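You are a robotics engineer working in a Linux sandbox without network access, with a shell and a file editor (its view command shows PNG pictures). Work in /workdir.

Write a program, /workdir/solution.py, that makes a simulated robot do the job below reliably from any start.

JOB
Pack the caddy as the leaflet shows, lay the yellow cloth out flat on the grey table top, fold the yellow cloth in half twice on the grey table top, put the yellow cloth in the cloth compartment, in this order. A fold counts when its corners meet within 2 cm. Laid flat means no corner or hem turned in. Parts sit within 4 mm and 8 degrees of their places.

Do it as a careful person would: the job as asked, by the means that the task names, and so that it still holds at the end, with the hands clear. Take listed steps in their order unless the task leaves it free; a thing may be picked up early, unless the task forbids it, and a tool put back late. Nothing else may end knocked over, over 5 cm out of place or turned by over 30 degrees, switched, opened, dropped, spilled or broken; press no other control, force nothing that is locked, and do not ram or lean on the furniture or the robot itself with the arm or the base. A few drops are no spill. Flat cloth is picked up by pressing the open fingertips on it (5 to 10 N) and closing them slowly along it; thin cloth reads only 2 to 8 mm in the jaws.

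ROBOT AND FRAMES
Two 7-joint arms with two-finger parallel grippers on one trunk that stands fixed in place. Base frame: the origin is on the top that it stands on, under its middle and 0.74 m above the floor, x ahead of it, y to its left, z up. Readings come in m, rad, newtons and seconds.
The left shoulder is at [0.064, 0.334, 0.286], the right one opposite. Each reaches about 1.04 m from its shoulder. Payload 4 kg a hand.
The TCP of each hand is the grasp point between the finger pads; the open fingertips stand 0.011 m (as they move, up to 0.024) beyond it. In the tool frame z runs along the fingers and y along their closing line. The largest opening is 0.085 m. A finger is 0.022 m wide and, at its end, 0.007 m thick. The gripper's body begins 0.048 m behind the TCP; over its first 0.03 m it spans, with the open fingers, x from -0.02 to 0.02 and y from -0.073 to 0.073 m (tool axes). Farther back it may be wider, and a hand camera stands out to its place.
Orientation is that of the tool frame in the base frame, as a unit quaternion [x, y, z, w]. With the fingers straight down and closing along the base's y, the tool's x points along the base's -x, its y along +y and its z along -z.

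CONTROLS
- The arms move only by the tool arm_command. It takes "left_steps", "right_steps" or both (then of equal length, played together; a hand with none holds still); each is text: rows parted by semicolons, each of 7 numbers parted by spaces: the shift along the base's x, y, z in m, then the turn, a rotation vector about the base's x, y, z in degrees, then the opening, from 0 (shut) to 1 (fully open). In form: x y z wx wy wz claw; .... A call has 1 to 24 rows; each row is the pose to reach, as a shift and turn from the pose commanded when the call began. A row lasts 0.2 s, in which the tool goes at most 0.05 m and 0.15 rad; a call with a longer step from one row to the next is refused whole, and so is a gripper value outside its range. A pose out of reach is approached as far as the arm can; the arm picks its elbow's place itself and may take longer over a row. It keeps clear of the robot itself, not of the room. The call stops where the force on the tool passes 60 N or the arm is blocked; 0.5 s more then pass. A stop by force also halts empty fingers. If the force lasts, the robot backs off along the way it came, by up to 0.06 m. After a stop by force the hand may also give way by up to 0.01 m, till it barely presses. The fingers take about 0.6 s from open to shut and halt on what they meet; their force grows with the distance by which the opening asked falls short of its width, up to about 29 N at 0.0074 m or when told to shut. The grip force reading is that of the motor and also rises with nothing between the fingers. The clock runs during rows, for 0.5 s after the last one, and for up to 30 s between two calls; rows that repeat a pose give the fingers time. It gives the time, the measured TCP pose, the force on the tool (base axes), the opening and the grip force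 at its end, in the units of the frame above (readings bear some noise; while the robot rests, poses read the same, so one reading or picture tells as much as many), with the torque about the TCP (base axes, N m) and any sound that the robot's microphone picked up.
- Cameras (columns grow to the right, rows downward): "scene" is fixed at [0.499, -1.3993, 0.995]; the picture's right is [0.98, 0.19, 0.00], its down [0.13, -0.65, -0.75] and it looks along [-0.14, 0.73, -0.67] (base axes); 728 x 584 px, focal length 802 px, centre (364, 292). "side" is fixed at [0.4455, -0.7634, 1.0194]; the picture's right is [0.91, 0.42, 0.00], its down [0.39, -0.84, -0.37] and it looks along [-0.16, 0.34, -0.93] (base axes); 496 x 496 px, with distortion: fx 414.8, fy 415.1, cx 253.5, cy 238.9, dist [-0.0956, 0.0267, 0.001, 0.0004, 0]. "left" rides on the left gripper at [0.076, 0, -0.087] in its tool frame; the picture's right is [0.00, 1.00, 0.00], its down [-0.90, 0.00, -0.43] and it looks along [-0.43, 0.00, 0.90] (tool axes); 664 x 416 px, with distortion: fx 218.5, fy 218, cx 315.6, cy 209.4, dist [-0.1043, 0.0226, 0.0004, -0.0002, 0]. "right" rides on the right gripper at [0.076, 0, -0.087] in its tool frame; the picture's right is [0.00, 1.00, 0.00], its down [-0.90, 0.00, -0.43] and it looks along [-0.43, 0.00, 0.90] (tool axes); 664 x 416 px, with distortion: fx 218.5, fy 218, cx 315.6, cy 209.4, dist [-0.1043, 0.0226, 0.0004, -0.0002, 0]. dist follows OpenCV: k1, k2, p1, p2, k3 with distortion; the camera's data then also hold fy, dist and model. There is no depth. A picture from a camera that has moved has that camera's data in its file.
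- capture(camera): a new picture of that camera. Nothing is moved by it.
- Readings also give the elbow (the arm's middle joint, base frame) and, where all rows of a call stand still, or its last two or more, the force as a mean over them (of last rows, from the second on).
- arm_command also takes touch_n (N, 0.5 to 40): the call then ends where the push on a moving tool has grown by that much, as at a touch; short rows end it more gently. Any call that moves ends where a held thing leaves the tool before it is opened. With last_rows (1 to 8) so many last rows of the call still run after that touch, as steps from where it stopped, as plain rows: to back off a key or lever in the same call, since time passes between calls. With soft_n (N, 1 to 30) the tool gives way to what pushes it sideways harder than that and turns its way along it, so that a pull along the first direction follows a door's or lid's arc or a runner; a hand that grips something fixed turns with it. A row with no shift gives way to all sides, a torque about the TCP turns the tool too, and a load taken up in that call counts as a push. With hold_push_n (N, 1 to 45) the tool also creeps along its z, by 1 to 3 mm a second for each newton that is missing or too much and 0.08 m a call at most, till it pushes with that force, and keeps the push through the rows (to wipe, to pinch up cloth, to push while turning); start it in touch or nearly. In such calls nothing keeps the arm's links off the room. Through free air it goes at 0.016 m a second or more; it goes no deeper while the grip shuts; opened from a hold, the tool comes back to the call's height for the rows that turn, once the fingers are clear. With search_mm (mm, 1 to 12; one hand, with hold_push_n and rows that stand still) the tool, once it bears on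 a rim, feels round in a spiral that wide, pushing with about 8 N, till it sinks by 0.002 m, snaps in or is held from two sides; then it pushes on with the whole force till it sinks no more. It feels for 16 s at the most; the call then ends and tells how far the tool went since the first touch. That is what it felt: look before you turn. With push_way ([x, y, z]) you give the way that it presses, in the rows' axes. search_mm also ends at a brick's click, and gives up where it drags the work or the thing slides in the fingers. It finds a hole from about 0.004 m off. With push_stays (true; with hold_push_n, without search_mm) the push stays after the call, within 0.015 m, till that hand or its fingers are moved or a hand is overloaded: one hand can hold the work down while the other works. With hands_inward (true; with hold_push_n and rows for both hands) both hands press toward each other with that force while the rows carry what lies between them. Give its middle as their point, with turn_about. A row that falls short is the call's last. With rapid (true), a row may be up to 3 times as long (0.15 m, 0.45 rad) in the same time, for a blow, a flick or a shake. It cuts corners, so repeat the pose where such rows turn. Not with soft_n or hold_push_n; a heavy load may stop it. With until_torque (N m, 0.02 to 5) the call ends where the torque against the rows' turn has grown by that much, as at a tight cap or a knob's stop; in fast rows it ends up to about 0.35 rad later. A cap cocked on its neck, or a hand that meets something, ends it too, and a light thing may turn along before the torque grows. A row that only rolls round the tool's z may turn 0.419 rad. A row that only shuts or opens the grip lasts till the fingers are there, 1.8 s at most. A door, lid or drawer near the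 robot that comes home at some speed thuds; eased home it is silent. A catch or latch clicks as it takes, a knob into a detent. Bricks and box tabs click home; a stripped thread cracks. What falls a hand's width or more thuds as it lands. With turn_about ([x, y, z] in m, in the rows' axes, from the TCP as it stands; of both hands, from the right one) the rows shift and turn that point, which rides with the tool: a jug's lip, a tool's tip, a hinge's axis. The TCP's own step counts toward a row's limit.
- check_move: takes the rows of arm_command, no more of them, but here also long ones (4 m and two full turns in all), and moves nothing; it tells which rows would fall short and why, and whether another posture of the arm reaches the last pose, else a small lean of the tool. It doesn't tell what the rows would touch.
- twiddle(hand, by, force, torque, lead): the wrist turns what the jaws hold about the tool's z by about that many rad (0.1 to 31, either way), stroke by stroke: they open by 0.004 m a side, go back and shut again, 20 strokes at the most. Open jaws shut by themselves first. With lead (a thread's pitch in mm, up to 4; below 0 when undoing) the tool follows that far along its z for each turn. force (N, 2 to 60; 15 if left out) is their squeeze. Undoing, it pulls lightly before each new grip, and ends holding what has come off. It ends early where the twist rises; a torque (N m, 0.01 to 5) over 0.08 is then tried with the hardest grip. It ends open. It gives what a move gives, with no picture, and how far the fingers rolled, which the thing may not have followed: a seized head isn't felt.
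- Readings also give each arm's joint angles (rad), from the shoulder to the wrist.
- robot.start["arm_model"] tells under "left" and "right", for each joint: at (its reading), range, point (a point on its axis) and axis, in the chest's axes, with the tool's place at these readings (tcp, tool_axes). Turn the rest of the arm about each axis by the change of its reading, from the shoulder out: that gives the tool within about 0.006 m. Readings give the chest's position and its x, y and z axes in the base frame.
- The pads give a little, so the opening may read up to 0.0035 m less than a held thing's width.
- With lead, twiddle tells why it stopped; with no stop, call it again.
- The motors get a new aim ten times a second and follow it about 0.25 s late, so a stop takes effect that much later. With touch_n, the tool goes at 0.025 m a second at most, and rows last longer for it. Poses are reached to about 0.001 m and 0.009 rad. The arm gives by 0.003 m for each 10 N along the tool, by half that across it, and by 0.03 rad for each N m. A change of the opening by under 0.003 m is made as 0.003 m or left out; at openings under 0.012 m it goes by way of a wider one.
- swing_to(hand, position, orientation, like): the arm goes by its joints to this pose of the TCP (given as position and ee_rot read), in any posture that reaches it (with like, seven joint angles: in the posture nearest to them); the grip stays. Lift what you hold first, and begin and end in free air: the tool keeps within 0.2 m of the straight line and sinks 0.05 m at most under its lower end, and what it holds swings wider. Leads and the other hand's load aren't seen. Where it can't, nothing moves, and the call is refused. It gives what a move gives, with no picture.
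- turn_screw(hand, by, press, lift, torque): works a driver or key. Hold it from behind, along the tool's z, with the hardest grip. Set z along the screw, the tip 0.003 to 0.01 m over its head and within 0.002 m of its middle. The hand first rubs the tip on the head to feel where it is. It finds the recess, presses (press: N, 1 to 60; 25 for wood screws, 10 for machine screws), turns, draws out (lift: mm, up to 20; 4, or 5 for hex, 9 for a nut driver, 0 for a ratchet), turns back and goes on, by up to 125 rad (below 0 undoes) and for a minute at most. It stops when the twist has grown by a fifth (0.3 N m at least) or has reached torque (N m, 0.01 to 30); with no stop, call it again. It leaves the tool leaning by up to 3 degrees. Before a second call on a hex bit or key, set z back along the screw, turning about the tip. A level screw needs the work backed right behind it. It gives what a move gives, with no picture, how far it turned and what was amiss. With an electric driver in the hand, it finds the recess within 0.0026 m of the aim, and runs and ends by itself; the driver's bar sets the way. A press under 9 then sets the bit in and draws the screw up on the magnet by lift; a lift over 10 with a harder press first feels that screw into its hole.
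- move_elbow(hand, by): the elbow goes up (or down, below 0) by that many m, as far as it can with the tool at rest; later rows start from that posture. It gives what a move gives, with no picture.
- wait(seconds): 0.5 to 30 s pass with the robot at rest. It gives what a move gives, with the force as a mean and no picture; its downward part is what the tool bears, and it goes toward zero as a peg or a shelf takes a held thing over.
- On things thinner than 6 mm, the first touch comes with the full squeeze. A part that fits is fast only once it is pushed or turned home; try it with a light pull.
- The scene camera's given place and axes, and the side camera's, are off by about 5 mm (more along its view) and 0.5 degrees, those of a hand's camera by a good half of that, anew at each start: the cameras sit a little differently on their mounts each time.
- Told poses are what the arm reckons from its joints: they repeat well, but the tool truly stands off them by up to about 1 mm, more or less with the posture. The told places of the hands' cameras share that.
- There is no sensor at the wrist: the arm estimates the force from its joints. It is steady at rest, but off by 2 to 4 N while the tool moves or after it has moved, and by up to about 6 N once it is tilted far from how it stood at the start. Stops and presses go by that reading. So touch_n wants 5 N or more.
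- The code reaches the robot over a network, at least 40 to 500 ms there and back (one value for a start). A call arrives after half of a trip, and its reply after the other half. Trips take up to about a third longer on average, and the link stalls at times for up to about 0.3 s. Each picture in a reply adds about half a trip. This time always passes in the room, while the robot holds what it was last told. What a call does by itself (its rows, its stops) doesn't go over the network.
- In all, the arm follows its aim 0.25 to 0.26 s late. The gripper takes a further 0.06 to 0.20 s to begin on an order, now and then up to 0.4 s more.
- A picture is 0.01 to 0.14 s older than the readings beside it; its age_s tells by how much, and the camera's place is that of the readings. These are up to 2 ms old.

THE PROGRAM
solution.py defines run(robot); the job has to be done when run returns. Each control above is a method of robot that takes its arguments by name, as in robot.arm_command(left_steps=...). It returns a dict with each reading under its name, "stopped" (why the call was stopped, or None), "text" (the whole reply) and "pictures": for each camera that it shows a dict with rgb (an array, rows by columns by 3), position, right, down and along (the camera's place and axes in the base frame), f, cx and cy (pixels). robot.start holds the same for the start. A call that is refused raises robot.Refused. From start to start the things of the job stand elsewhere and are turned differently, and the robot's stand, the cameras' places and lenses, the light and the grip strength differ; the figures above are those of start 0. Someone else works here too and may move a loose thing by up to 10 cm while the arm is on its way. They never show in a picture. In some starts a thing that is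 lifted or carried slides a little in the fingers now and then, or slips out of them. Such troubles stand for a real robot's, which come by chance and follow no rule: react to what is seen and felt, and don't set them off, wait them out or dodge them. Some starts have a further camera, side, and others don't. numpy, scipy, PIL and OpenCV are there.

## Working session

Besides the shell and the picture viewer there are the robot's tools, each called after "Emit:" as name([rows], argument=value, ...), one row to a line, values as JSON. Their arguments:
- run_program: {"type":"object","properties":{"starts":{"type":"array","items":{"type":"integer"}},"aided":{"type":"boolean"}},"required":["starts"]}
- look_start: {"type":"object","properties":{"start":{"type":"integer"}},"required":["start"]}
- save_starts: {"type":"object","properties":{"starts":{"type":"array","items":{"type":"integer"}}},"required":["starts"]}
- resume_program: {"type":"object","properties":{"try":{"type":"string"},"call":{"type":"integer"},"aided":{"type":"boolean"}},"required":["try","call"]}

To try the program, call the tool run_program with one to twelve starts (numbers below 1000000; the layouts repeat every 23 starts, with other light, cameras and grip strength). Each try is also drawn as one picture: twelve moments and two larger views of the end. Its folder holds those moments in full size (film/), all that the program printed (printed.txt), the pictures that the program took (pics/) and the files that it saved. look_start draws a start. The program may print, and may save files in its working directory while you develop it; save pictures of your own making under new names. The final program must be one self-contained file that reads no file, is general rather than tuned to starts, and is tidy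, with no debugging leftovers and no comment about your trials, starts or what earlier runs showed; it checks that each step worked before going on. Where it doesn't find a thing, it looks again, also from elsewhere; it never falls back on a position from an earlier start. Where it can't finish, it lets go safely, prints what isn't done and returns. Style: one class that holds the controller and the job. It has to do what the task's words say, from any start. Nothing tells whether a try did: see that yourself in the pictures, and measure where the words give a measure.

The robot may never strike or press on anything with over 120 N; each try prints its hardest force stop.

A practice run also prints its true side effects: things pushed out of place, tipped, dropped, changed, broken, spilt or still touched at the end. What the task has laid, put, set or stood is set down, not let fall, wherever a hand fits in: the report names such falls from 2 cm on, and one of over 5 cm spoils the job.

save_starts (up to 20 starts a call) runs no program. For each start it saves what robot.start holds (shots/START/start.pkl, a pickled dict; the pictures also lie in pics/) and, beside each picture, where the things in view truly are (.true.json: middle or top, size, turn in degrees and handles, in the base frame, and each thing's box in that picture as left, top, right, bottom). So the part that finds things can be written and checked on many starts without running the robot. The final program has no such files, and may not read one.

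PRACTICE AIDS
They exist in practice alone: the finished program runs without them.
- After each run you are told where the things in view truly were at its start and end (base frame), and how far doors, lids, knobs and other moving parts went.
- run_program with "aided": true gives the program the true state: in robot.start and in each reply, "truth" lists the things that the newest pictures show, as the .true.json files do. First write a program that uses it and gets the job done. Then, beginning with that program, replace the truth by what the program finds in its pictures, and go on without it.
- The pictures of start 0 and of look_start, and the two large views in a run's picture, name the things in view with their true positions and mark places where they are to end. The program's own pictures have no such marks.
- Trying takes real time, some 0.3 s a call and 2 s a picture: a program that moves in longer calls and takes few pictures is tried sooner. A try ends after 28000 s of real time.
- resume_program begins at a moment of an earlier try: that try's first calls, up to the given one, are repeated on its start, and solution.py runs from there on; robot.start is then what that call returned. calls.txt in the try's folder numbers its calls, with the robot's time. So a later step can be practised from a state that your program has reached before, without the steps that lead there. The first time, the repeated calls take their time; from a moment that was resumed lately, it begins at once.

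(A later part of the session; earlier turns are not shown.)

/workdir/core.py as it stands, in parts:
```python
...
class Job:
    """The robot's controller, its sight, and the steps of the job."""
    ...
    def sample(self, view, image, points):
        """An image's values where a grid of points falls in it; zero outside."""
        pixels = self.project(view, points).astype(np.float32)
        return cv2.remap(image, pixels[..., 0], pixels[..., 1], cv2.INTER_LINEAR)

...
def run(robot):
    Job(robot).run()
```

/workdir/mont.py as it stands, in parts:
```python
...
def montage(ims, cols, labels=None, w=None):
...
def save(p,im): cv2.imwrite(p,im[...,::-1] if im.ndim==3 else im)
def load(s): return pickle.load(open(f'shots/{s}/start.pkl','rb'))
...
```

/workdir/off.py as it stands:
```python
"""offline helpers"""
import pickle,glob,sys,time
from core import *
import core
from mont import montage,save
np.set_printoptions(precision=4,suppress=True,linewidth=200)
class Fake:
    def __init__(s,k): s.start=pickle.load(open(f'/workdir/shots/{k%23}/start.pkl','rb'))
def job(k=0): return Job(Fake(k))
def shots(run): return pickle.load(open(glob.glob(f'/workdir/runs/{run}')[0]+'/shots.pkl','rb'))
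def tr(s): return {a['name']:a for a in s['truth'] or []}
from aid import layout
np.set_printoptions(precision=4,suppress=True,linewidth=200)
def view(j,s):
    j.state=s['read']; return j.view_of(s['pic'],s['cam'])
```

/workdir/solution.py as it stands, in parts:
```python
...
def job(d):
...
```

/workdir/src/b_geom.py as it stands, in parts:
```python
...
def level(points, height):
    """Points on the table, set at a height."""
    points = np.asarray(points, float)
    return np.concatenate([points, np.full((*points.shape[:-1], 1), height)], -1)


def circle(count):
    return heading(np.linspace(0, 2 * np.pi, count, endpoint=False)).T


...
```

```bash
cd /workdir && cat src/g_cloth.py src/h_flat.py src/z_tail.py; cat aid.py lab.py
```

```text
    # ---- Seeing the cloth ----

    def see_cloth(self, height=0.34):
        """The cloth's outline on the table, anticlockwise, as points 2 mm apart."""
        self.rise(HANDS, 0.14)
        self.travel({"left": self.home("left")})
        spots = [np.median(self.cloth, 0), BENCH, *(BENCH + 0.25 * circle(5))]
        for _ in range(8):
            spot = spots.pop(0)
            span = np.arange(-0.4, 0.4, 0.001)
            grid = level(np.dstack(np.meshgrid(span, span)) + spot, 0.002)
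            yellow = seen = 0
            for view in self.views_round(spot, height):
                yellow = yellow + self.sample(view, self.evidence(view, "yellow"), grid)
                seen = seen + self.sample(view, view["free"], grid)
                mask = cv2.morphologyEx((yellow > 0).astype(np.uint8), cv2.MORPH_OPEN, np.ones((3, 3), np.uint8))
                contour = max(cv2.findContours(mask, cv2.RETR_EXTERNAL, cv2.CHAIN_APPROX_NONE)[0],
                              key=len, default=np.zeros((1, 1, 2), int))[:, 0]
                if len(contour) < 250:
                    break
                outline = grid[contour[:, 1], contour[:, 0], :2]
                if ndimage.minimum_filter(seen, 13)[contour[:, 1], contour[:, 0]].min() > 0.9:
                    self.cloth = evenly(ndimage.gaussian_filter1d(outline, 1.5, axis=0, mode="wrap"), 0.002)
                    return self.cloth
                if np.linalg.norm(outline.mean(0) - spot) > 0.1:
                    spots.insert(0, outline.mean(0))
                    break
            if not spots:
                break
        raise Unfinished("the cloth was not found")

    # ---- Handling cloth ----

    def pinch(self, poses, slides, force=8):
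        """Press open fingertips on the cloth and shut them slowly while the hands slide as given."""
        self.rise(HANDS, 0.14)
        idle = {hand: self.home(hand) for hand in HANDS if hand not in poses}
        if not ((not idle or self.travel(idle))
                and self.travel({hand: raised(pose, 0.09) for hand, pose in poses.items()})):
            return False
        self.move({hand: [raised(pose, 0.015), raised(pose, 0.004)] for hand, pose in poses.items()}, 0.03)
        self.play({hand: [self.pose(hand)] * 2 for hand in poses}, hold_push_n=force)
        count = int((min(pose[6] for pose in poses.values()) - 0.008) / 0.0036)
        paths = {}
        for hand, pose in poses.items():
            openings = np.r_[np.linspace(pose[6], 0.008, count + 1)[1:], 0]
            paths[hand] = np.tile(self.pose(hand), (len(openings), 1))
            paths[hand][:, :2] += np.outer(1 - openings / pose[6], slides[hand])
            paths[hand][:, 2] += tip_reach(openings) - tip_reach(pose[6])
            paths[hand][:, 6] = openings
        self.play(paths, hold_push_n=force)
        self.play({hand: [raised(self.pose(hand), 0.004)] * 2 for hand in poses})
        return all(self.width(hand) > 0.0008 for hand in poses)

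    def let_go(self, hands, opening=0.03, slides=None):
        """Open and rise. With slides the fingertips press as they open, which smooths the pleats out."""
        shares = np.r_[0, 0, np.linspace(0, 1, 7)[1:]] if slides else np.array([0.5, 1, 1])
        paths = {}
        for hand in hands:
            paths[hand] = np.tile(self.pose(hand), (len(shares), 1))
            paths[hand][:, 6] = shares * opening
            if slides:
                paths[hand][:, :2] += np.outer(shares, slides[hand])
        self.play(paths, **({"hold_push_n": 5} if slides else {}))
        self.move({hand: raised(self.pose(hand), 0.12) for hand in hands})

    def track(self, hand, tips, yaws, opening, pitches):
        """Poses that take the fingertips along a line, pitched about the closing axis where needed."""
        pitches = np.asarray(pitches)
        poses = np.zeros((len(tips), len(pitches), 7))
        poses[..., 3] = yaws[:, None]
        poses[..., 4:6] = heading(yaws).T[:, None] * pitches[:, None]
        poses[0, :, 6] = opening
        turn = attitude(poses.reshape(-1, 7)).as_matrix().reshape(*poses.shape[:2], 3, 3)
        poses[..., :3] = tips[:, None] - turn[..., 2] * tip_reach(poses[..., 6:])
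        poses[..., 2] += np.abs(np.sin(pitches)) * FINGER_WIDTH / 2
        poses = self.unwound(hand, poses)
        slack = self.slack(hand, poses.reshape(-1, 7)).reshape(poses.shape[:2])
        cost = 20 * np.maximum(0.02 - slack, 0) + 0.05 * np.abs(pitches)
        change = 0.15 * np.abs(pitches[:, None] - pitches) + np.maximum(
            np.abs(pitches[:, None] - pitches) - 0.2, 0)
        total, came_from = cost[0], []
        for row in cost[1:]:
            came_from.append((total + change).argmin(1))
            total = (total + change).min(1) + row
        chosen = [total.argmin()]
        for links in came_from[::-1]:
            chosen.insert(0, links[chosen[0]])
        picked = np.arange(len(tips)), chosen
        return poses[picked], slack[picked].min(), total.min() / len(tips)

    def plan_hands(self, tips, yaws, openings, splay=0.0):
        """The best poses for hands whose fingertips are to follow lines; each may be turned half round."""
        pitches = np.linspace(-0.6, 0.6, 9)
        options = []
        for hand in tips:
            options.append([])
            for flip in (0, np.pi):
                allowed = pitches
                if splay:
                    outward = tips[hand][0, :2] - np.mean([line[0, :2] for line in tips.values()], 0)
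                    allowed = np.arange(splay, 0.61, 0.1) * np.sign(heading(yaws[hand][0] + flip) @ outward)
                options[-1].append(self.track(hand, tips[hand], yaws[hand] + flip, openings[hand], allowed))
        plans = []
        for choice in itertools.product(*options):
            paths = {hand: option[0] for hand, option in zip(tips, choice)}
            margin = min(option[1] for option in choice)
            if len(paths) == 2:
                margin = min(margin, self.apart(paths["left"], paths["right"]).min())
            plans.append((min(margin, 0.02) - 0.02 * sum(option[2] for option in choice), margin, paths))
        return max(plans, key=lambda plan: plan[0])

    def lay_lines(self, grips, centre, depth, place, turned, forward, floor=0.0):
        """Fingertip lines and yaws that lift cloth by grips and draw it down on the table.

        The grips' middle ends at the place, moving in the direction forward, after they have
        been turned about it. The cloth hangs by the depth below them.
        """
        held = {hand: grip.point + grip.slide for hand, grip in grips.items()}
        middle = np.mean(list(held.values()), 0)
        top = depth + 0.04 + floor
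        start = place - forward * (depth + 0.01)
        shares = np.linspace(0, 1, 2 + int(abs(turned) / 0.2))[1:]
        keys = [(middle, 0, 0.05), ((middle + centre) / 2, 0, top * 0.55), (centre, 0, top)]
        keys += [(centre + (start - centre) * share, turned * share, top) for share in shares]
        keys += [(start + forward * ahead, turned, floor + height) for ahead, height in (
            (0.015, depth - 0.01), (0.4 * depth + 0.015, 0.6 * depth),
            (depth - 0.025, 0.03), (depth + 0.01, 0.003))]
        tips, yaws = {}, {}
        for hand, point in held.items():
            arm = point - middle
            tips[hand] = np.array([[*grips[hand].point, 0]] + [
                [*(spot + 0.99 * (arm * np.cos(turn) + across(arm) * np.sin(turn))), height]
                for spot, turn, height in keys])
            yaws[hand] = angle_of(across(grips[hand].closing)) + np.array([0] + [key[1] for key in keys])
        return tips, yaws

    def plan_lay(self, grips, centre, depth, shape, crosswise=True, splay=0.0, sequel=None):
        """Choose hands and a free place on the table for lifting the cloth by grips and laying it down.

        The cloth comes to lie behind the grips, on the side where its centre is now. The shape lists
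        points of the laid cloth, sideways and back from the grips, with the room each needs.
        """
        points = np.array([grip.point for grip in grips])
        middle = points.mean(0)
        forward = unit(middle - centre)
        if len(grips) == 2:
            forward = across(unit(points[1] - points[0]))
            forward *= np.sign(forward @ (middle - centre))
        shifts = np.array(list(itertools.product(np.arange(-0.08, 0.1, 0.02), np.arange(-0.12, 0.15, 0.03))))
        candidates = []
        for angle in np.radians(np.arange(0, 360, 15)):
            ahead = heading(angle)
            turned = (angle - angle_of(forward) + np.pi) % (2 * np.pi) - np.pi
            places = BENCH + shifts + ahead * depth / 2
            outline = places[:, None] + shape[:, :1] * across(ahead) - shape[:, 1:2] * ahead
            room = np.min([self.distance(level(outline, height)) - need
                           for height, need in ((0.0, 0.01), (0.09, shape[:, 2]))], (0, 2))
            worth = (np.minimum(room, 0.015) - 0.06 * np.linalg.norm(shifts, axis=1) - 0.002 * abs(turned)
                     - 0.012 * ahead[1 if crosswise else 0] ** 2)
            candidates += [(worth[k], places[k], ahead, turned) for k in np.argsort(-worth)[:4]]
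        best = None
        for worth, place, ahead, turned in sorted(candidates, key=lambda item: -item[0])[:40]:
            if best and worth + 0.02 < best[0] + 0.003:
                break
            worth += sequel(place, ahead) if sequel else 0
            for hands in itertools.permutations(HANDS, len(grips)):
                shared = dict(zip(hands, grips))
                tips, yaws = self.lay_lines(shared, centre, depth, place, turned, ahead)
                if len(hands) == 2 and min(tips["left"][:, 1] - tips["right"][:, 1]) < -0.06:
                    continue
                score, margin, paths = self.plan_hands(
                    tips, yaws, {hand: grip.opening for hand, grip in shared.items()}, splay)
                if best is None or worth + score > best[0]:
                    best = worth + score, {"paths": paths, "grips": shared, "margin": margin,
                                           "place": place, "forward": ahead, "turned": turned}
        return best[1] if best and best[1]["margin"] > -0.003 else None

    def lift_and_lay(self, plan, spread=False):
        """Pinch at a plan's first poses, follow the rest and let go. Tells whether the grips held."""
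        paths, slides = plan["paths"], {hand: grip.slide for hand, grip in plan["grips"].items()}
        held = self.pinch({hand: path[0] for hand, path in paths.items()}, slides)
        if held:
            for part, step in ((slice(1, -4), 0.03), (slice(-4, None), 0.022)):
                if not self.move({hand: path[part] for hand, path in paths.items()}, step):
                    self.move({hand: path[part][-1] for hand, path in paths.items()}, step)
            held = all(self.width(hand) > 0.0005 for hand in paths)
            self.cloth = (plan["place"] - plan["forward"] * 0.14)[None]
        turn = Rotation.from_rotvec(UP * plan["turned"]).as_matrix()[:2, :2]
        self.let_go(list(paths), 0.04, {hand: -turn @ slides[hand] for hand in paths} if spread and held else None)
        return held

    # ---- Laying the cloth flat ----

    def tip_grip(self, corner):
        """A grip across a corner of any shape."""
        inward = heading(angle_of(corner.edges[0]) + corner.angle / 2)
        return Grip(corner.point + 0.022 * inward, across(inward), 0.04, np.zeros(2))

    def edge_grip(self, corner, other):
        """A grip on a square corner that pleats its edge toward another corner and turns nothing in."""
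        which = np.argmax(corner.edges @ (other.point - corner.point))
        edge = corner.edges[which]
        inward = across(edge) * (1 - 2 * which)
        return Grip(corner.point + 0.025 * edge + 0.012 * inward, edge, 0.036, 0.018 * edge)

    def plan_hang(self, corner, centre):
        """Lift the cloth by one corner and draw it out to its full length."""
        shape = np.array([(0, 0, 0.06), (0.07, 0.2, 0.01), (-0.07, 0.2, 0.01), (0.07, 0.3, 0.01),
                          (-0.07, 0.3, 0.01), (0, 0.39, 0.06)])
        return self.plan_lay([self.tip_grip(corner)], centre, 0.39, shape, crosswise=False)

    def plan_diagonal(self, ends, centre):
        """Lift the cloth by two opposite corners and lay it down as a triangle."""
        grips = [self.tip_grip(corner) for corner in ends]
        shape = np.array([(0.2, 0, 0.05), (-0.2, 0, 0.05), (0, 0, 0.01), (0.1, 0.1, 0.01), (-0.1, 0.1, 0.01), (0, 0.2, 0.06)])
        middle, side = (grips[0].point + grips[1].point) / 2, across(unit(grips[1].point - grips[0].point))
        plans = [self.plan_lay(grips, middle + 0.005 * sign * side, 0.2, shape) for sign in (1, -1)]
        return max(filter(None, plans), key=lambda plan: min(plan["margin"], 0.015) + 0.005 * plan["forward"][0], default=None)

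    def plan_edge(self, ends, centre):
        """Lift the cloth by two neighbouring corners and lay it down open."""
        grips = [self.edge_grip(corner, other) if abs(corner.angle - np.pi / 2) < 0.45 else self.tip_grip(corner)
                 for corner, other in (ends, ends[::-1])]
        half = CLOTH_SIDE / 2
        shape = np.array([(side * half, back * half, 0.05 if side and back != 1 else 0.01)
                          for side in (-1, 0, 1) for back in (0, 1, 2)])
        return self.plan_lay(grips, centre, CLOTH_SIDE - 0.01, shape)


def run(robot):
    Job(robot).run()
"""dev subclass: logging, truth"""
import sys, time, pickle, traceback
from core import *
import core
np.set_printoptions(precision=3,suppress=True,linewidth=200)
class Tap:
    def __init__(s,robot,job): s._r=robot; s._j=job; s.start=robot.start; s.Refused=robot.Refused; s.n=0
    def __getattr__(s,k):
        f=getattr(s._r,k)
        def g(**kw):
            t=time.time(); r=f(**kw); s.n+=1; j=s._j
            if 'truth' in r and k=='capture': j.truth.update({a['name']:a for a in r['truth']})
            if k=='capture':
                c=kw['camera']; j.shots.append(dict(cam=c,tag=j.tag,pic=r['pictures'][c],truth=r.get('truth'),n=s.n,mount=j.mount.get(c,np.zeros(6)).copy(),read={a:b for a,b in j.state.items() if a not in('pictures','truth','arm_model','text')},marks=[]))
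                cl={a['name']:a for a in r.get('truth') or []}.get('yellow cloth')
                j.log(f'[{s.n}] cap {len(j.shots)-1} {c} {j.tag}',cl and (cl['own_corners'],cl['lies_open']) or '')
            elif 'left_position' in r:
                for h in HANDS:
                    if h+'_steps' in kw or kw.get('hand')==h:
                        j.log(f"[{s.n}] t={r['time']:.0f} rt={time.time()-t:.0f} {h[0]} n={kw.get(h+'_steps','').count(';')+1} p={r[h+'_position']} F={r[h+'_wrist_force']} w={r[h+'_width']} g={r[h+'_grip_force']} q={np.round(r[h+'_joint angles'],1).tolist()} {str(r['stopped'] or '')[:100]}")
            return r
        return g
class Dev(Job):
    def __init__(s,robot):
        s.LOG=open('log.txt','w'); s.shots=[]; s.tag=''; s.truth={a['name']:a for a in robot.start.get('truth') or []}
        st=dict(robot.start)
        if 'arm_model' not in st:
            S=pickle.load(open('/workdir/shots/1/start.pkl','rb')); st['arm_model']=S['arm_model']; st['chest position']=S['chest position']
        t=Tap(robot,s); t.start=st
        Job.__init__(s,t)
        for h in HANDS:
            if st[h+'_grip_force']>8: s.opening[h]=0.0
    def log(s,*a): print(*a,file=s.LOG,flush=True)
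    def note(s,*a): s.log('##',*a)
    def cap(s,c,tag): s.tag=tag; v=s.look(c); s.tag=''; return v
    def own(s): return np.array(s.truth['yellow cloth']['own_corners'])[:,:2]
    def dump(s): pickle.dump(s.shots,open('shots.pkl','wb'))
def main(robot,job,cls=Dev):
    d=cls(robot)
    try: job(d)
    except Exception: traceback.print_exc()
    d.dump()
def true_room(d,T):
    l=T['leaflet']; ex=heading(np.radians(l['yaw'])); c=np.array(l['centre'][:2])-ex*.21-across(ex)*.0965
    d.leaflet=np.r_[c,np.radians(l['yaw'])]
    cd=T['optics caddy']; d.caddy=np.array([*cd['centre'][:2],np.radians(cd['yaw'])])
def layout(k):
    import json
    T={}
    for c in('scene','left','right','side'):
        for t in json.load(open(f'/workdir/shots/{k%23}/pics/000_{c}.true.json'))['things']: T[t['name']]=t
    return T
def my_start():
    import os,re
    return int(re.search(r'start(\d+)',os.getcwd()).group(1))
"""cloth experiments"""
from aid import *
def next_exp():
    import os
    q=open('/workdir/queue.txt').read().split()
    open('/workdir/queue.txt','w').write(' '.join(q[1:])); print('EXP',q[0]); return q[0]
def corners(d,tag,cam='scene'):
    d.tag=tag; r=d.robot.capture(camera=cam); d.tag=''
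    c=d.truth['yellow cloth']; C=np.array(c['own_corners'])
    print(tag,np.round(C*1000).astype(int).tolist(),c['lies_open'],'w',[round(d.width(h)*1000,1) for h in HANDS]); return C
def spec(point,closing,w,slide=(0,0),lean=(0,0),flip=False,roll=0):
    """point: where the fingers' middle starts"""
    yaw=angle_of(closing)-np.pi/2+np.pi*flip
    p=tip_pose([*point,0],yaw,np.array(lean)+np.array(closing)*roll,w)
    return p,np.array(slide,float)
def gather(d,specs,force=7,step=0.0036,tag=None,travel=True):
    poses={h:d.unwound(h,s[0]) for h,s in specs.items()}
    if travel:
        assert d.travel({h:raised(p,.07) for h,p in poses.items()}),'travel'
    d.move({h:raised(p,.003) for h,p in poses.items()})
    n=max(int((p[6]-.008)/step) for p in poses.values()); paths={}
    for h,p in poses.items():
        ws=np.r_[p[6],p[6],np.linspace(p[6],.008,n+1)[1:],0]; q=np.tile(d.pose(h),(len(ws),1)); q[:,6]=ws
        q[:,:2]+=np.outer(1-ws/p[6],specs[h][1]); q[:,2]+=tip_reach(ws)-tip_reach(p[6]); paths[h]=q
    d.play({h:q[:2] for h,q in paths.items()},hold_push_n=force)
    for h,q in paths.items(): q[:,2]+=d.pose(h)[2]-q[0,2]
    d.play({h:q[2:] for h,q in paths.items()},hold_push_n=force)
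    print('shut',[round(d.width(h)*1000,1) for h in specs],end=' ')
    d.play({h:[raised(d.pose(h),.002)]*2 for h in specs})
    print([round(d.width(h)*1000,1) for h in specs])
def follow(d,base,keys,fwd,step=0.022):
    return d.move({h:np.array([p+[*(fwd*a),z,0,0,0,0] for a,z in keys]) for h,p in base.items()},step)
def look_at(d,c,tag,z=.22,yaw=0):
    d.rise(HANDS,.15)
    d.travel({'left':d.home('left'),'right':d.viewpoint('right',c,z,yaw)}); return corners(d,tag,'right')
def spread(C):
    D=np.linalg.norm(C[:,None,:2]-C[None,:,:2],axis=2); print('max corner gap',round(D.max()*1000))
```

Emit:
run_program(starts=[0,2,3,5,7,9], aided=true)

```text
start 0: the program ran to its end; ended at 231 s after 103 calls; force stops 0; side effects: none; picture: runs/034_start0/film.png
truly, at the start (base frame, m): optics caddy middle [0.496, -0.417, 0.014], turned -46.0 degrees; air blower middle [0.439, -0.588, 0.049], turned -85.0 degrees; lens cleaner bottle middle [0.28, -0.409, 0.044], turned 97.0 degrees; swab tube middle [0.488, -0.771, 0.04], turned 165.0 degrees; lens brush middle [0.209, -0.511, 0.037], turned -151.0 degrees; magnifying loupe middle [0.202, -0.382, 0.022], turned -99.0 degrees; blue cover glass pot middle [0.564, -0.718, 0.018], turned -150.0 degrees; orange cover glass pot middle [0.505, -0.662, 0.018], turned 15.0 degrees; yellow cloth middle [0.158, -0.142, 0.018], its own corners [[0.085, -0.124, 0.001], [0.147, -0.155, 0.001], [0.286, -0.155, 0.001], [0.166, -0.186, 0.015]], 20% lying open; grey table top top [0.354, -0.212, 0.0], turned -45.0 degrees; cloth compartment top [0.453, -0.373, 0.006], turned -46.0 degrees; leaflet middle [0.647, -0.229, 0.133], turned -47.0 degrees
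truly, at the end (base frame, m): optics caddy middle [0.496, -0.417, 0.014], turned -46.0 degrees; air blower middle [0.439, -0.588, 0.049], turned -85.0 degrees; lens cleaner bottle middle [0.28, -0.409, 0.044], turned 97.0 degrees; swab tube middle [0.488, -0.771, 0.04], turned 165.0 degrees; lens brush middle [0.209, -0.511, 0.037], turned -151.0 degrees; magnifying loupe middle [0.202, -0.382, 0.022], turned -99.0 degrees; blue cover glass pot middle [0.564, -0.718, 0.018], turned -150.0 degrees; orange cover glass pot middle [0.505, -0.662, 0.018], turned 15.0 degrees; yellow cloth middle [0.256, 0.014, 0.006], its own corners [[0.358, 0.109, 0.02], [0.391, -0.11, 0.001], [0.119, -0.123, 0.002], [0.147, 0.139, 0.01]], 79% lying open; grey table top top [0.354, -0.212, 0.0], turned -45.0 degrees; cloth compartment top [0.453, -0.373, 0.006], turned -46.0 degrees
S0 t 38 area 0.20 open 0.2 4 r m 0.028 fwd 90 turn -72 True
S1 t 76 area 0.23 open 0.22 4 L 0.203 l m 0.072 fwd -90 turn -14 True
S1 t 112 area 0.29 open 0.3 4 L 0.300 r m 0.065 fwd 90 turn 10 True
S1 t 141 area 0.42 open 0.42 3 L 0.344 rl m 0.022 fwd 15 turn 1 True
S2 t 167 area 0.45 open 0.46 4 lr m 0.020 fwd 180 turn -64 True
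S3 t 200 area 0.68 open 0.68 4 lr m 0.011 fwd 0 turn 3 True
S4 t 231 area 0.79 open 0.79 5

start 2: the program ran to its end; ended at 228 s after 90 calls; force stops 0; side effects: none; picture: runs/034_start2/film.png
truly, at the start (base frame, m): optics caddy middle [0.52, -0.48, 0.014], turned -46.0 degrees; air blower middle [0.425, -0.676, 0.049], turned 179.0 degrees; lens cleaner bottle middle [0.289, -0.316, 0.044], turned 128.0 degrees; swab tube middle [0.555, -0.712, 0.04], turned -31.0 degrees; lens brush middle [0.444, -0.753, 0.037], turned -32.0 degrees; magnifying loupe middle [0.169, -0.417, 0.022], turned -127.0 degrees; blue cover glass pot middle [0.262, -0.418, 0.018], turned -128.0 degrees; orange cover glass pot middle [0.317, -0.618, 0.018], turned 142.0 degrees; yellow cloth middle [0.078, -0.177, 0.015], its own corners [[0.008, -0.116, 0.001], [0.103, -0.154, 0.011], [0.208, -0.211, 0.001], [0.091, -0.271, 0.001]], 23% lying open; grey table top top [0.354, -0.212, 0.0], turned -45.0 degrees; cloth compartment top [0.477, -0.435, 0.006], turned -46.0 degrees; leaflet middle [0.598, -0.152, 0.133], turned -47.0 degrees
truly, at the end (base frame, m): optics caddy middle [0.52, -0.48, 0.014], turned -46.0 degrees; air blower middle [0.425, -0.676, 0.049], turned 179.0 degrees; lens cleaner bottle middle [0.289, -0.316, 0.044], turned 128.0 degrees; swab tube middle [0.555, -0.712, 0.04], turned -31.0 degrees; lens brush middle [0.444, -0.753, 0.037], turned -32.0 degrees; magnifying loupe middle [0.169, -0.417, 0.022], turned -127.0 degrees; blue cover glass pot middle [0.262, -0.418, 0.018], turned -128.0 degrees; orange cover glass pot middle [0.317, -0.618, 0.018], turned 142.0 degrees; yellow cloth middle [0.236, 0.006, 0.013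], its own corners [[0.173, -0.034, 0.001], [0.202, 0.076, 0.001], [0.211, -0.128, 0.001], [0.362, -0.043, 0.004]], 32% lying open; grey table top top [0.354, -0.212, 0.0], turned -45.0 degrees; cloth compartment top [0.477, -0.435, 0.006], turned -46.0 degrees
S0 t 40 area 0.22 open 0.23 5 l m 0.017 fwd 90 turn -44 True
S1 t 79 area 0.25 open 0.26 6 L 0.260 l m 0.032 fwd -90 turn 7 True
S1 t 127 area 0.34 open 0.35 6 L 0.277 r m 0.053 fwd 90 turn 17 True
S1 t 162 area 0.28 open 0.29 5 L 0.259 rl m 0.032 fwd 0 turn -7 True
S2 t 190 area 0.43 open 0.42 4 rl m 0.018 fwd 180 turn 58 True
S3 t 218 area 0.32 open 0.32 5 lr m 0.013 fwd 0 turn -44 False
S4 t 227 area 0.32 open 0.32 5

start 3: the program ran to its end; ended at 234 s after 88 calls; force stops 0; side effects: none; picture: runs/034_start3/film.png
truly, at the start (base frame, m): optics caddy middle [0.528, -0.461, 0.014], turned -39.0 degrees; air blower middle [0.582, -0.714, 0.049], turned -143.0 degrees; lens cleaner bottle middle [0.425, -0.621, 0.044], turned 12.0 degrees; swab tube middle [0.269, -0.511, 0.04], turned 87.0 degrees; lens brush middle [0.515, -0.684, 0.037], turned 127.0 degrees; magnifying loupe middle [0.445, -0.691, 0.022], turned 52.0 degrees; blue cover glass pot middle [0.202, -0.368, 0.018], turned 156.0 degrees; orange cover glass pot middle [0.312, -0.554, 0.018], turned 126.0 degrees; yellow cloth middle [0.17, -0.186, 0.019], its own corners [[0.081, -0.141, 0.001], [0.176, -0.189, 0.001], [0.301, -0.207, 0.001], [0.15, -0.268, 0.001]], 23% lying open; grey table top top [0.354, -0.212, 0.0], turned -45.0 degrees; cloth compartment top [0.48, -0.422, 0.006], turned -39.0 degrees; leaflet middle [0.624, -0.158, 0.133], turned -44.0 degrees
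truly, at the end (base frame, m): optics caddy middle [0.528, -0.461, 0.014], turned -39.0 degrees; air blower middle [0.582, -0.714, 0.049], turned -143.0 degrees; lens cleaner bottle middle [0.425, -0.621, 0.044], turned 12.0 degrees; swab tube middle [0.269, -0.511, 0.04], turned 87.0 degrees; lens brush middle [0.515, -0.684, 0.037], turned 127.0 degrees; magnifying loupe middle [0.445, -0.691, 0.022], turned 52.0 degrees; blue cover glass pot middle [0.202, -0.368, 0.018], turned 156.0 degrees; orange cover glass pot middle [0.312, -0.554, 0.018], turned 126.0 degrees; yellow cloth middle [0.159, -0.05, 0.008], its own corners [[0.104, 0.114, 0.013], [0.07, -0.098, 0.002], [0.215, -0.136, 0.001], [0.314, -0.002, 0.001]], 51% lying open; grey table top top [0.354, -0.212, 0.0], turned -45.0 degrees; cloth compartment top [0.48, -0.422, 0.006], turned -39.0 degrees
S0 t 38 area 0.23 open 0.23 5 l m 0.027 fwd 90 turn -52 True
S1 t 78 area 0.20 open 0.21 3 L 0.238 l m 0.072 fwd -90 turn -9 True
S1 t 114 area 0.29 open 0.29 5 L 0.279 r m 0.054 fwd 90 turn 23 True
S1 t 152 area 0.34 open 0.34 5 L 0.319 lr m 0.035 fwd 0 turn 21 True
S2 t 202 area 0.32 open 0.34 4 rl m 0.011 fwd 165 turn 13 True
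S3 t 233 area 0.51 open 0.51 4 NO PLAN
Traceback (most recent call last):
  File "/workdir/aid.py", line 40, in main
    try: job(d)
         ~~~^^^
  File "solution.py", line 27, in job
    plan=d.plan_edge(E,c); do(d,plan,spread=True)
                           ~~^^^^^^^^^^^^^^^^^^^^
  File "solution.py", line 8, in do
    if plan is None: print('NO PLAN'); raise Unfinished('no plan')
                                       ^^^^^^^^^^^^^^^^^^^^^^^^^^^
core.Unfinished: no plan

start 5: the program ran to its end; ended at 210 s after 95 calls; force stops 0; side effects: none; picture: runs/034_start5/film.png
truly, at the start (base frame, m): optics caddy middle [0.548, -0.486, 0.014], turned 133.0 degrees; air blower middle [0.5, -0.669, 0.049], turned -67.0 degrees; lens cleaner bottle middle [0.324, -0.576, 0.044], turned -158.0 degrees; swab tube middle [0.438, -0.599, 0.04], turned 111.0 degrees; lens brush middle [0.275, -0.471, 0.037], turned -96.0 degrees; magnifying loupe middle [0.241, -0.37, 0.022], turned 165.0 degrees; blue cover glass pot middle [0.39, -0.674, 0.018], turned 20.0 degrees; orange cover glass pot middle [0.639, -0.719, 0.018], turned -130.0 degrees; yellow cloth middle [0.17, -0.23, 0.016], its own corners [[0.115, -0.227, 0.001], [0.176, -0.221, 0.001], [0.299, -0.22, 0.001], [0.159, -0.3, 0.001]], 23% lying open; grey table top top [0.354, -0.212, 0.0], turned -45.0 degrees; cloth compartment top [0.59, -0.532, 0.006], turned 133.0 degrees; leaflet middle [0.619, -0.211, 0.133], turned -41.0 degrees
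truly, at the end (base frame, m): optics caddy middle [0.548, -0.486, 0.014], turned 133.0 degrees; air blower middle [0.5, -0.669, 0.049], turned -67.0 degrees; lens cleaner bottle middle [0.324, -0.576, 0.044], turned -158.0 degrees; swab tube middle [0.438, -0.599, 0.04], turned 111.0 degrees; lens brush middle [0.275, -0.471, 0.037], turned -96.0 degrees; magnifying loupe middle [0.241, -0.37, 0.022], turned 165.0 degrees; blue cover glass pot middle [0.39, -0.674, 0.018], turned 20.0 degrees; orange cover glass pot middle [0.639, -0.719, 0.018], turned -130.0 degrees; yellow cloth middle [0.323, -0.028, 0.007], its own corners [[0.153, 0.006, 0.001], [0.362, -0.16, 0.002], [0.266, -0.057, 0.001], [0.385, 0.059, 0.012]], 54% lying open; grey table top top [0.354, -0.212, 0.0], turned -45.0 degrees; cloth compartment top [0.59, -0.532, 0.006], turned 133.0 degrees; leaflet middle [0.619, -0.211, 0.133], turned -41.0 degrees
S0 t 35 area 0.22 open 0.23 4 l m 0.021 fwd 90 turn -60 False
S1 t 54 area 0.22 open 0.23 4 L 0.240 l m 0.023 fwd -90 turn 18 True
S1 t 88 area 0.19 open 0.2 5 L 0.171 r m 0.024 fwd 90 turn 46 True
S1 t 136 area 0.28 open 0.29 4 L 0.260 rl m 0.020 fwd 0 turn 7 True
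S2 t 170 area 0.53 open 0.52 4 rl m 0.018 fwd 165 turn 59 False
S3 t 180 area 0.52 open 0.52 4 lr m 0.021 fwd 0 turn 6 True
S4 t 210 area 0.53 open 0.54 7

start 7: the program ran to its end; ended at 226 s after 84 calls; force stops 0; side effects: none; picture: runs/034_start7/film.png
truly, at the start (base frame, m): optics caddy middle [0.519, -0.446, 0.014], turned -46.0 degrees; air blower middle [0.253, -0.414, 0.049], turned -16.0 degrees; lens cleaner bottle middle [0.33, -0.328, 0.044], turned -40.0 degrees; swab tube middle [0.347, -0.594, 0.04], turned 163.0 degrees; lens brush middle [0.278, -0.559, 0.037], turned 138.0 degrees; magnifying loupe middle [0.231, -0.494, 0.022], turned -160.0 degrees; blue cover glass pot middle [0.429, -0.647, 0.018], turned -55.0 degrees; orange cover glass pot middle [0.363, -0.508, 0.018], turned 6.0 degrees; yellow cloth middle [0.169, -0.144, 0.018], its own corners [[0.097, -0.094, 0.001], [0.172, -0.12, 0.001], [0.295, -0.178, 0.001], [0.146, -0.207, 0.001]], 22% lying open; grey table top top [0.354, -0.212, 0.0], turned -45.0 degrees; cloth compartment top [0.476, -0.402, 0.006], turned -46.0 degrees; leaflet middle [0.622, -0.189, 0.133], turned -49.0 degrees
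truly, at the end (base frame, m): optics caddy middle [0.519, -0.446, 0.014], turned -46.0 degrees; air blower middle [0.253, -0.414, 0.049], turned -16.0 degrees; lens cleaner bottle middle [0.33, -0.328, 0.044], turned -40.0 degrees; swab tube middle [0.347, -0.594, 0.04], turned 163.0 degrees; lens brush middle [0.278, -0.559, 0.037], turned 138.0 degrees; magnifying loupe middle [0.231, -0.494, 0.022], turned -160.0 degrees; blue cover glass pot middle [0.429, -0.647, 0.018], turned -55.0 degrees; orange cover glass pot middle [0.363, -0.508, 0.018], turned 6.0 degrees; yellow cloth middle [0.272, -0.017, 0.004], its own corners [[0.119, 0.109, 0.007], [0.188, -0.133, 0.001], [0.393, -0.145, 0.014], [0.392, 0.115, 0.001]], 84% lying open; grey table top top [0.354, -0.212, 0.0], turned -45.0 degrees; cloth compartment top [0.476, -0.402, 0.006], turned -46.0 degrees
S0 t 40 area 0.22 open 0.22 5 l m 0.028 fwd 90 turn -49 True
S1 t 80 area 0.26 open 0.26 4 L 0.275 l m 0.044 fwd -90 turn 9 True
S1 t 125 area 0.40 open 0.41 2 L 0.374 rl m 0.022 fwd 0 turn 14 True
S2 t 158 area 0.43 open 0.44 3 rl m 0.020 fwd 165 turn 24 True
S3 t 194 area 0.74 open 0.74 4 lr m 0.020 fwd 0 turn 21 True
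S4 t 225 area 0.83 open 0.84 4

start 9: the program ran to its end; ended at 208 s after 87 calls; force stops 0; side effects: none; picture: runs/034_start9/film.png
truly, at the start (base frame, m): optics caddy middle [0.518, -0.438, 0.014], turned -48.0 degrees; air blower middle [0.532, -0.684, 0.049], turned 76.0 degrees; lens cleaner bottle middle [0.212, -0.45, 0.044], turned -111.0 degrees; swab tube middle [0.479, -0.723, 0.04], turned 127.0 degrees; lens brush middle [0.271, -0.471, 0.037], turned 41.0 degrees; magnifying loupe middle [0.207, -0.537, 0.022], turned -85.0 degrees; blue cover glass pot middle [0.465, -0.636, 0.018], turned -145.0 degrees; orange cover glass pot middle [0.396, -0.555, 0.018], turned -142.0 degrees; yellow cloth middle [0.143, -0.167, 0.019], its own corners [[0.059, -0.178, 0.001], [0.142, -0.197, 0.001], [0.278, -0.154, 0.001], [0.154, -0.221, 0.001]], 21% lying open; grey table top top [0.354, -0.212, 0.0], turned -45.0 degrees; cloth compartment top [0.477, -0.392, 0.006], turned -48.0 degrees; leaflet middle [0.646, -0.212, 0.133], turned -51.0 degrees
truly, at the end (base frame, m): optics caddy middle [0.518, -0.438, 0.014], turned -48.0 degrees; air blower middle [0.532, -0.684, 0.049], turned 76.0 degrees; lens cleaner bottle middle [0.212, -0.45, 0.044], turned -111.0 degrees; swab tube middle [0.479, -0.723, 0.04], turned 127.0 degrees; lens brush middle [0.271, -0.471, 0.037], turned 41.0 degrees; magnifying loupe middle [0.207, -0.537, 0.022], turned -85.0 degrees; blue cover glass pot middle [0.465, -0.636, 0.018], turned -145.0 degrees; orange cover glass pot middle [0.396, -0.555, 0.018], turned -142.0 degrees; yellow cloth middle [0.26, -0.034, 0.012], its own corners [[0.222, 0.094, 0.012], [0.278, 0.032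, 0.001], [0.342, -0.154, 0.002], [0.177, -0.121, 0.001]], 38% lying open; grey table top top [0.354, -0.212, 0.0], turned -45.0 degrees; cloth compartment top [0.477, -0.392, 0.006], turned -48.0 degrees
S0 t 35 area 0.21 open 0.21 7 l m 0.022 fwd 90 turn -82 True
S1 t 77 area 0.22 open 0.22 6 L 0.230 l m 0.072 fwd -90 turn 7 True
S1 t 113 area 0.24 open 0.25 6 L 0.278 r m 0.063 fwd 90 turn 8 True
S1 t 150 area 0.30 open 0.3 7 L 0.296 rl m 0.029 fwd 0 turn -4 True
S2 t 178 area 0.37 open 0.38 4 rl m 0.015 fwd 165 turn 31 True
S3 t 208 area 0.37 open 0.38 5 NO PLAN
Traceback (most recent call last):
  File "/workdir/aid.py", line 40, in main
    try: job(d)
         ~~~^^^
  File "solution.py", line 27, in job
    plan=d.plan_edge(E,c); do(d,plan,spread=True)
                           ~~^^^^^^^^^^^^^^^^^^^^
  File "solution.py", line 8, in do
    if plan is None: print('NO PLAN'); raise Unfinished('no plan')
                                       ^^^^^^^^^^^^^^^^^^^^^^^^^^^
core.Unfinished: no plan
```

```bash
cd /workdir && cat pk.py && python3 pk.py 7 230 '034:S\d'
```

```text
"""pk.py cols size run:tagregex ... crop round the cloth"""
import sys,re,glob
from off import *
ims=[];lab=[]; N=int(sys.argv[2])
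for a in sys.argv[3:]:
    r,pat=a.split(':'); r=r.split('/'); run=glob.glob(f'runs/{r[0]}_start{r[1] if len(r)>1 else "*"}')
    for rr in sorted(run):
      for i,s in enumerate(pickle.load(open(rr+'/shots.pkl','rb'))):
        if (pat[0].isdigit() and str(i) in pat.split(',')) or (not pat[0].isdigit() and re.search(pat,s['tag'])):
            im=s['pic']['rgb']; h=cv2.cvtColor(im,cv2.COLOR_RGB2HSV); m=((h[...,0]>17)&(h[...,0]<32)&(h[...,1]>125)&(h[...,2]>50)).astype(np.uint8)
            m=cv2.morphologyEx(m,cv2.MORPH_OPEN,np.ones((3,3),np.uint8)); n,l,st,_=cv2.connectedComponentsWithStats(cv2.dilate(m,np.ones((15,15),np.uint8)))
            if n<2: continue
            x,y,w,hh,_=st[1+st[1:,4].argmax()]; R=max(w,hh)//2+8; c=(x+w//2+R,y+hh//2+R)
            im=cv2.copyMakeBorder(im,R,R,R,R,cv2.BORDER_CONSTANT)[c[1]-R:c[1]+R,c[0]-R:c[0]+R]
            ims.append(cv2.resize(im,(N,N),interpolation=cv2.INTER_CUBIC if 2*R<N else cv2.INTER_AREA)); lab.append(f"{rr[5:8]}/{rr[14:]}:{i} {s['tag']}")
save('v/a.png',montage(ims,int(sys.argv[1]),lab))
```

```bash
cd /workdir && cat off.py && cat > sv.py <<'EOF'
"""sv.py cols size run[/start][:regex] : rectified top views of the shots that carry an outline, with true corners and grips"""
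import sys,re,glob
from off import *
ims=[];lab=[]; N=int(sys.argv[2]); cols=int(sys.argv[1])
for a in sys.argv[3:]:
    r,pat=(a+':').split(':')[:2]; r=r.split('/')
    for rr in sorted(sum([glob.glob(f'runs/{r[0]}_start{k}') for k in (r[1].split(',') if len(r)>1 else ['*'])],[])):
        S=pickle.load(open(rr+'/shots.pkl','rb')); n0=len(ims)
        for i,s in enumerate(S):
            if 'outline' not in s or not re.search(pat,s['tag']+f'#{i}'): continue
            o=s['outline']; c=(o.min(0)+o.max(0))/2; R=max(.13,(o.max(0)-o.min(0)).max()/2+.02)
            j=Job.__new__(Job); j.mount={s['cam']:s['mount']}; j.grey={}
            v=dict(s['pic']); 
            sp=np.linspace(R,-R,N); G=np.dstack(np.meshgrid(sp,sp,indexing='ij'))+c
            im=top(s,level(G,0.003))
            P=lambda p:tuple(np.round((R-(np.array(p)[:2]-c)[::-1])/(2*R)*(N-1)).astype(int).tolist())
            cl={t['name']:t for t in s['truth'] or []}.get('yellow cloth')
            if cl:
                for k,p in enumerate(cl['own_corners']): cv2.circle(im,P(p),2,(255,0,0),-1); cv2.putText(im,str(k),P(p),0,.4,(255,0,0),1)
            for g in s.get('grips',[]):
                cv2.line(im,P(g.point-g.closing*g.opening/2),P(g.point+g.closing*g.opening/2),(0,0,255),1)
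            ims.append(im); lab.append(f"{rr[5:8]}/{rr[14:]}:{i} {s['tag']}")
        if len(sys.argv)==4 and not pat:
            while len(ims)%cols: ims.append(np.zeros((N,N,3),np.uint8)); lab.append('')
save('v/a.png',montage(ims,cols,lab))
EOF
cat src/d_sight.py
```

```text
"""offline helpers"""
import pickle,glob,sys,time
from core import *
import core
from mont import montage,save
np.set_printoptions(precision=4,suppress=True,linewidth=200)
class Fake:
    def __init__(s,k): s.start=pickle.load(open(f'/workdir/shots/{k%23}/start.pkl','rb'))
def job(k=0): return Job(Fake(k))
def shots(run): return pickle.load(open(glob.glob(f'/workdir/runs/{run}')[0]+'/shots.pkl','rb'))
def tr(s): return {a['name']:a for a in s['truth'] or []}
from aid import layout
np.set_printoptions(precision=4,suppress=True,linewidth=200)
def view(j,s):
    j.state=s['read']; return j.view_of(s['pic'],s['cam'])

    # ---- Cameras ----

    def look(self, camera="right"):
        return self.view_of(self.robot.capture(camera=camera)["pictures"][camera], camera)

    def view_of(self, picture, camera):
        """A picture with its camera's data as arrays."""
        view = {"rgb": np.asarray(picture["rgb"]), "camera": camera, "evidence": {},
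                "origin": np.array(picture["position"], float),
                "axes": Rotation.from_matrix(
                    np.array([picture[key] for key in ("right", "down", "along")]).T).as_matrix(),
                "focal": np.array([picture["f"], picture.get("fy", picture["f"])]),
                "centre": np.array([picture["cx"], picture["cy"]]),
                "lens": np.array(picture.get("dist", [0] * 5), float)}
        view["free"] = self.past_fingers(view, camera)
        if camera not in self.grey:
            self.grey[camera] = self.table_grey(view)
        smooth = cv2.GaussianBlur(view["rgb"].astype(np.float32), (0, 0), 0.7)
        view["hsv"] = cv2.cvtColor(smooth / self.grey[camera], cv2.COLOR_RGB2HSV)
        return view

    def past_fingers(self, view, hand):
        """The pixels of a hand's picture that its own gripper leaves free."""
        half, reach = self.width(hand) / 2, tip_reach(self.width(hand))
        sections = [(0.012, half - 0.001, half + 0.009, reach + 0.001),
                    (0.013, half - 0.001, half + 0.016, reach - 0.04),
                    (0.021, half * 0.6 - 0.008, half * 0.7 + 0.036, -0.045),
                    (0.032, -0.001, 0.075, -0.075)]
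        turn = Rotation.from_quat(self.state[hand + "_ee_rot"])
        free = np.ones(view["rgb"].shape[:2], np.uint8)
        for side, pair in itertools.product((1, -1), zip(sections, sections[1:])):
            corners = [(sign * x, side * y, z) for x, *ys, z in pair for y in ys for sign in (1, -1)]
            pixels = self.project(view, self.state[hand + "_position"] + turn.apply(corners))
            cv2.fillConvexPoly(free, cv2.convexHull(pixels.astype(np.int32)), 0)
        free[int(0.83 * len(free)):] = 0
        return cv2.erode(free, np.ones((5, 5), np.uint8)).astype(np.float32)

    def table_grey(self, view):
        """The colour that the grey table has in a picture taken from above it."""
        height, width = view["free"].shape
        middle = view["rgb"][height // 8:height // 2, width // 5:-width // 5].reshape(-1, 3).astype(np.float32)
        return np.median(middle[np.ptp(middle, axis=1) < 0.25 * middle.max(1)], 0)

    def evidence(self, view, colour):
        """For each pixel, from -1 to 1, how well it shows a colour; 0 where the gripper hides it."""
        if colour not in view["evidence"]:
            hue, saturation, value = cv2.split(view["hsv"])
            if colour == "dark":
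                lead = np.minimum((0.6 - value) * 6, (0.4 - saturation) * 10)
            elif colour == "white":     # in its own shade, white is as grey as the table
                lead = np.minimum(np.maximum((value - 1.15) * 5, np.minimum((value - 0.7) * 4, 0) - 0.15),
                                  (0.25 - saturation) * 10)
            elif colour == "foam":
                lead = np.minimum(np.minimum(0.72 - value, value - 0.3), 0.2 - saturation) * 12
            else:
                wanted, tolerance, usual = COLOURS[colour]
                off = (hue - wanted + 180) % 360 - 180
                if wanted < 60:     # glare that fills the red channel turns warm colours yellower
                    off = np.where(view["rgb"][..., 0] > 245, off - np.clip(off, 0, 8), off)
                off = np.abs(off)
                lead = np.minimum((saturation / usual - 0.5) * 4, (1 - off / tolerance) * 4)
                lead = np.minimum(lead, (value - 0.2) * 10)
            if colour == "glass":               # the lens may mirror a lamp
                lead = np.maximum(lead, np.minimum((value - 1.1) * 4, 0.2))
            if colour in ("green", "teal"):     # close the white lettering on the labels
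                lead = cv2.morphologyEx(lead, cv2.MORPH_CLOSE, np.ones((7, 7), np.uint8))
            view["evidence"][colour] = np.clip(lead, -1, 1).astype(np.float32) * view["free"]
        return view["evidence"][colour]

    def eye(self, view):
        """Where a view was taken from, corrected for how the camera sits on its mount."""
        mount = self.mount.get(view["camera"], np.zeros(6))
        return (view["origin"] + view["axes"] @ mount[:3],
                view["axes"] @ Rotation.from_rotvec(mount[3:]).as_matrix())

    def project(self, view, points):
        origin, axes = self.eye(view)
        local = (np.asarray(points, float) - origin) @ axes
        depth = np.maximum(local[..., 2], 1e-6)
        x, y = np.clip(local[..., 0] / depth, -3, 3), np.clip(local[..., 1] / depth, -3, 3)
        k1, k2, p1, p2, k3 = view["lens"]
        r2 = x * x + y * y
        gain = 1 + r2 * (k1 + r2 * (k2 + r2 * k3))
        bent = np.stack([x * gain + 2 * p1 * x * y + p2 * (r2 + 2 * x * x),
                         y * gain + p1 * (r2 + 2 * y * y) + 2 * p2 * x * y], -1)
        return bent * view["focal"] + view["centre"]

    def cast(self, view, pixels, height):
        """Where the rays through pixels meet a level plane."""
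        origin, axes = self.eye(view)
        bent = (np.asarray(pixels, float).reshape(-1, 1, 2) - view["centre"]) / view["focal"]
        flat = cv2.undistortPointsIter(bent, np.eye(3), view["lens"], None, None,
                                       (cv2.TERM_CRITERIA_COUNT, 25, 0))[:, 0]
        rays = np.c_[flat, np.ones(len(flat))] @ axes.T
        return origin[:2] + rays[:, :2] * (height - origin[2]) / np.minimum(rays[:, 2:], -1e-3)

    def sample(self, view, image, points):
        """An image's values where a grid of points falls in it; zero outside."""
        pixels = self.project(view, points).astype(np.float32)
        return cv2.remap(image, pixels[..., 0], pixels[..., 1], cv2.INTER_LINEAR)

    def viewpoint(self, hand, target, height, yaw):
        """The pose from which a hand's camera has a spot on the table in the clear part of its picture."""
        place = np.asarray(target) + heading(yaw) * (0.076 - 0.14 * (height + 0.087))
        return self.unwound(hand, [*place, height, yaw, 0, 0, OPEN])
```

```bash
cd /workdir && python3 - <<'EOF'
s=open('sv.py').read()
s=s.replace("""            j=Job.__new__(Job); j.mount={s['cam']:s['mount']}; j.grey={}
            v=dict(s['pic']); 
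""","""            J.mount[s['cam']]=s['mount']; v=view(J,s)
""").replace("im=top(s,level(G,0.003))","im=J.sample(v,v['rgb'],level(G,0.003))").replace("ims=[];lab=[]","J=job(); ims=[];lab=[]")
open('sv.py','w').write(s)
EOF
python3 sv.py 7 230 034
```

```text
(no output)
```

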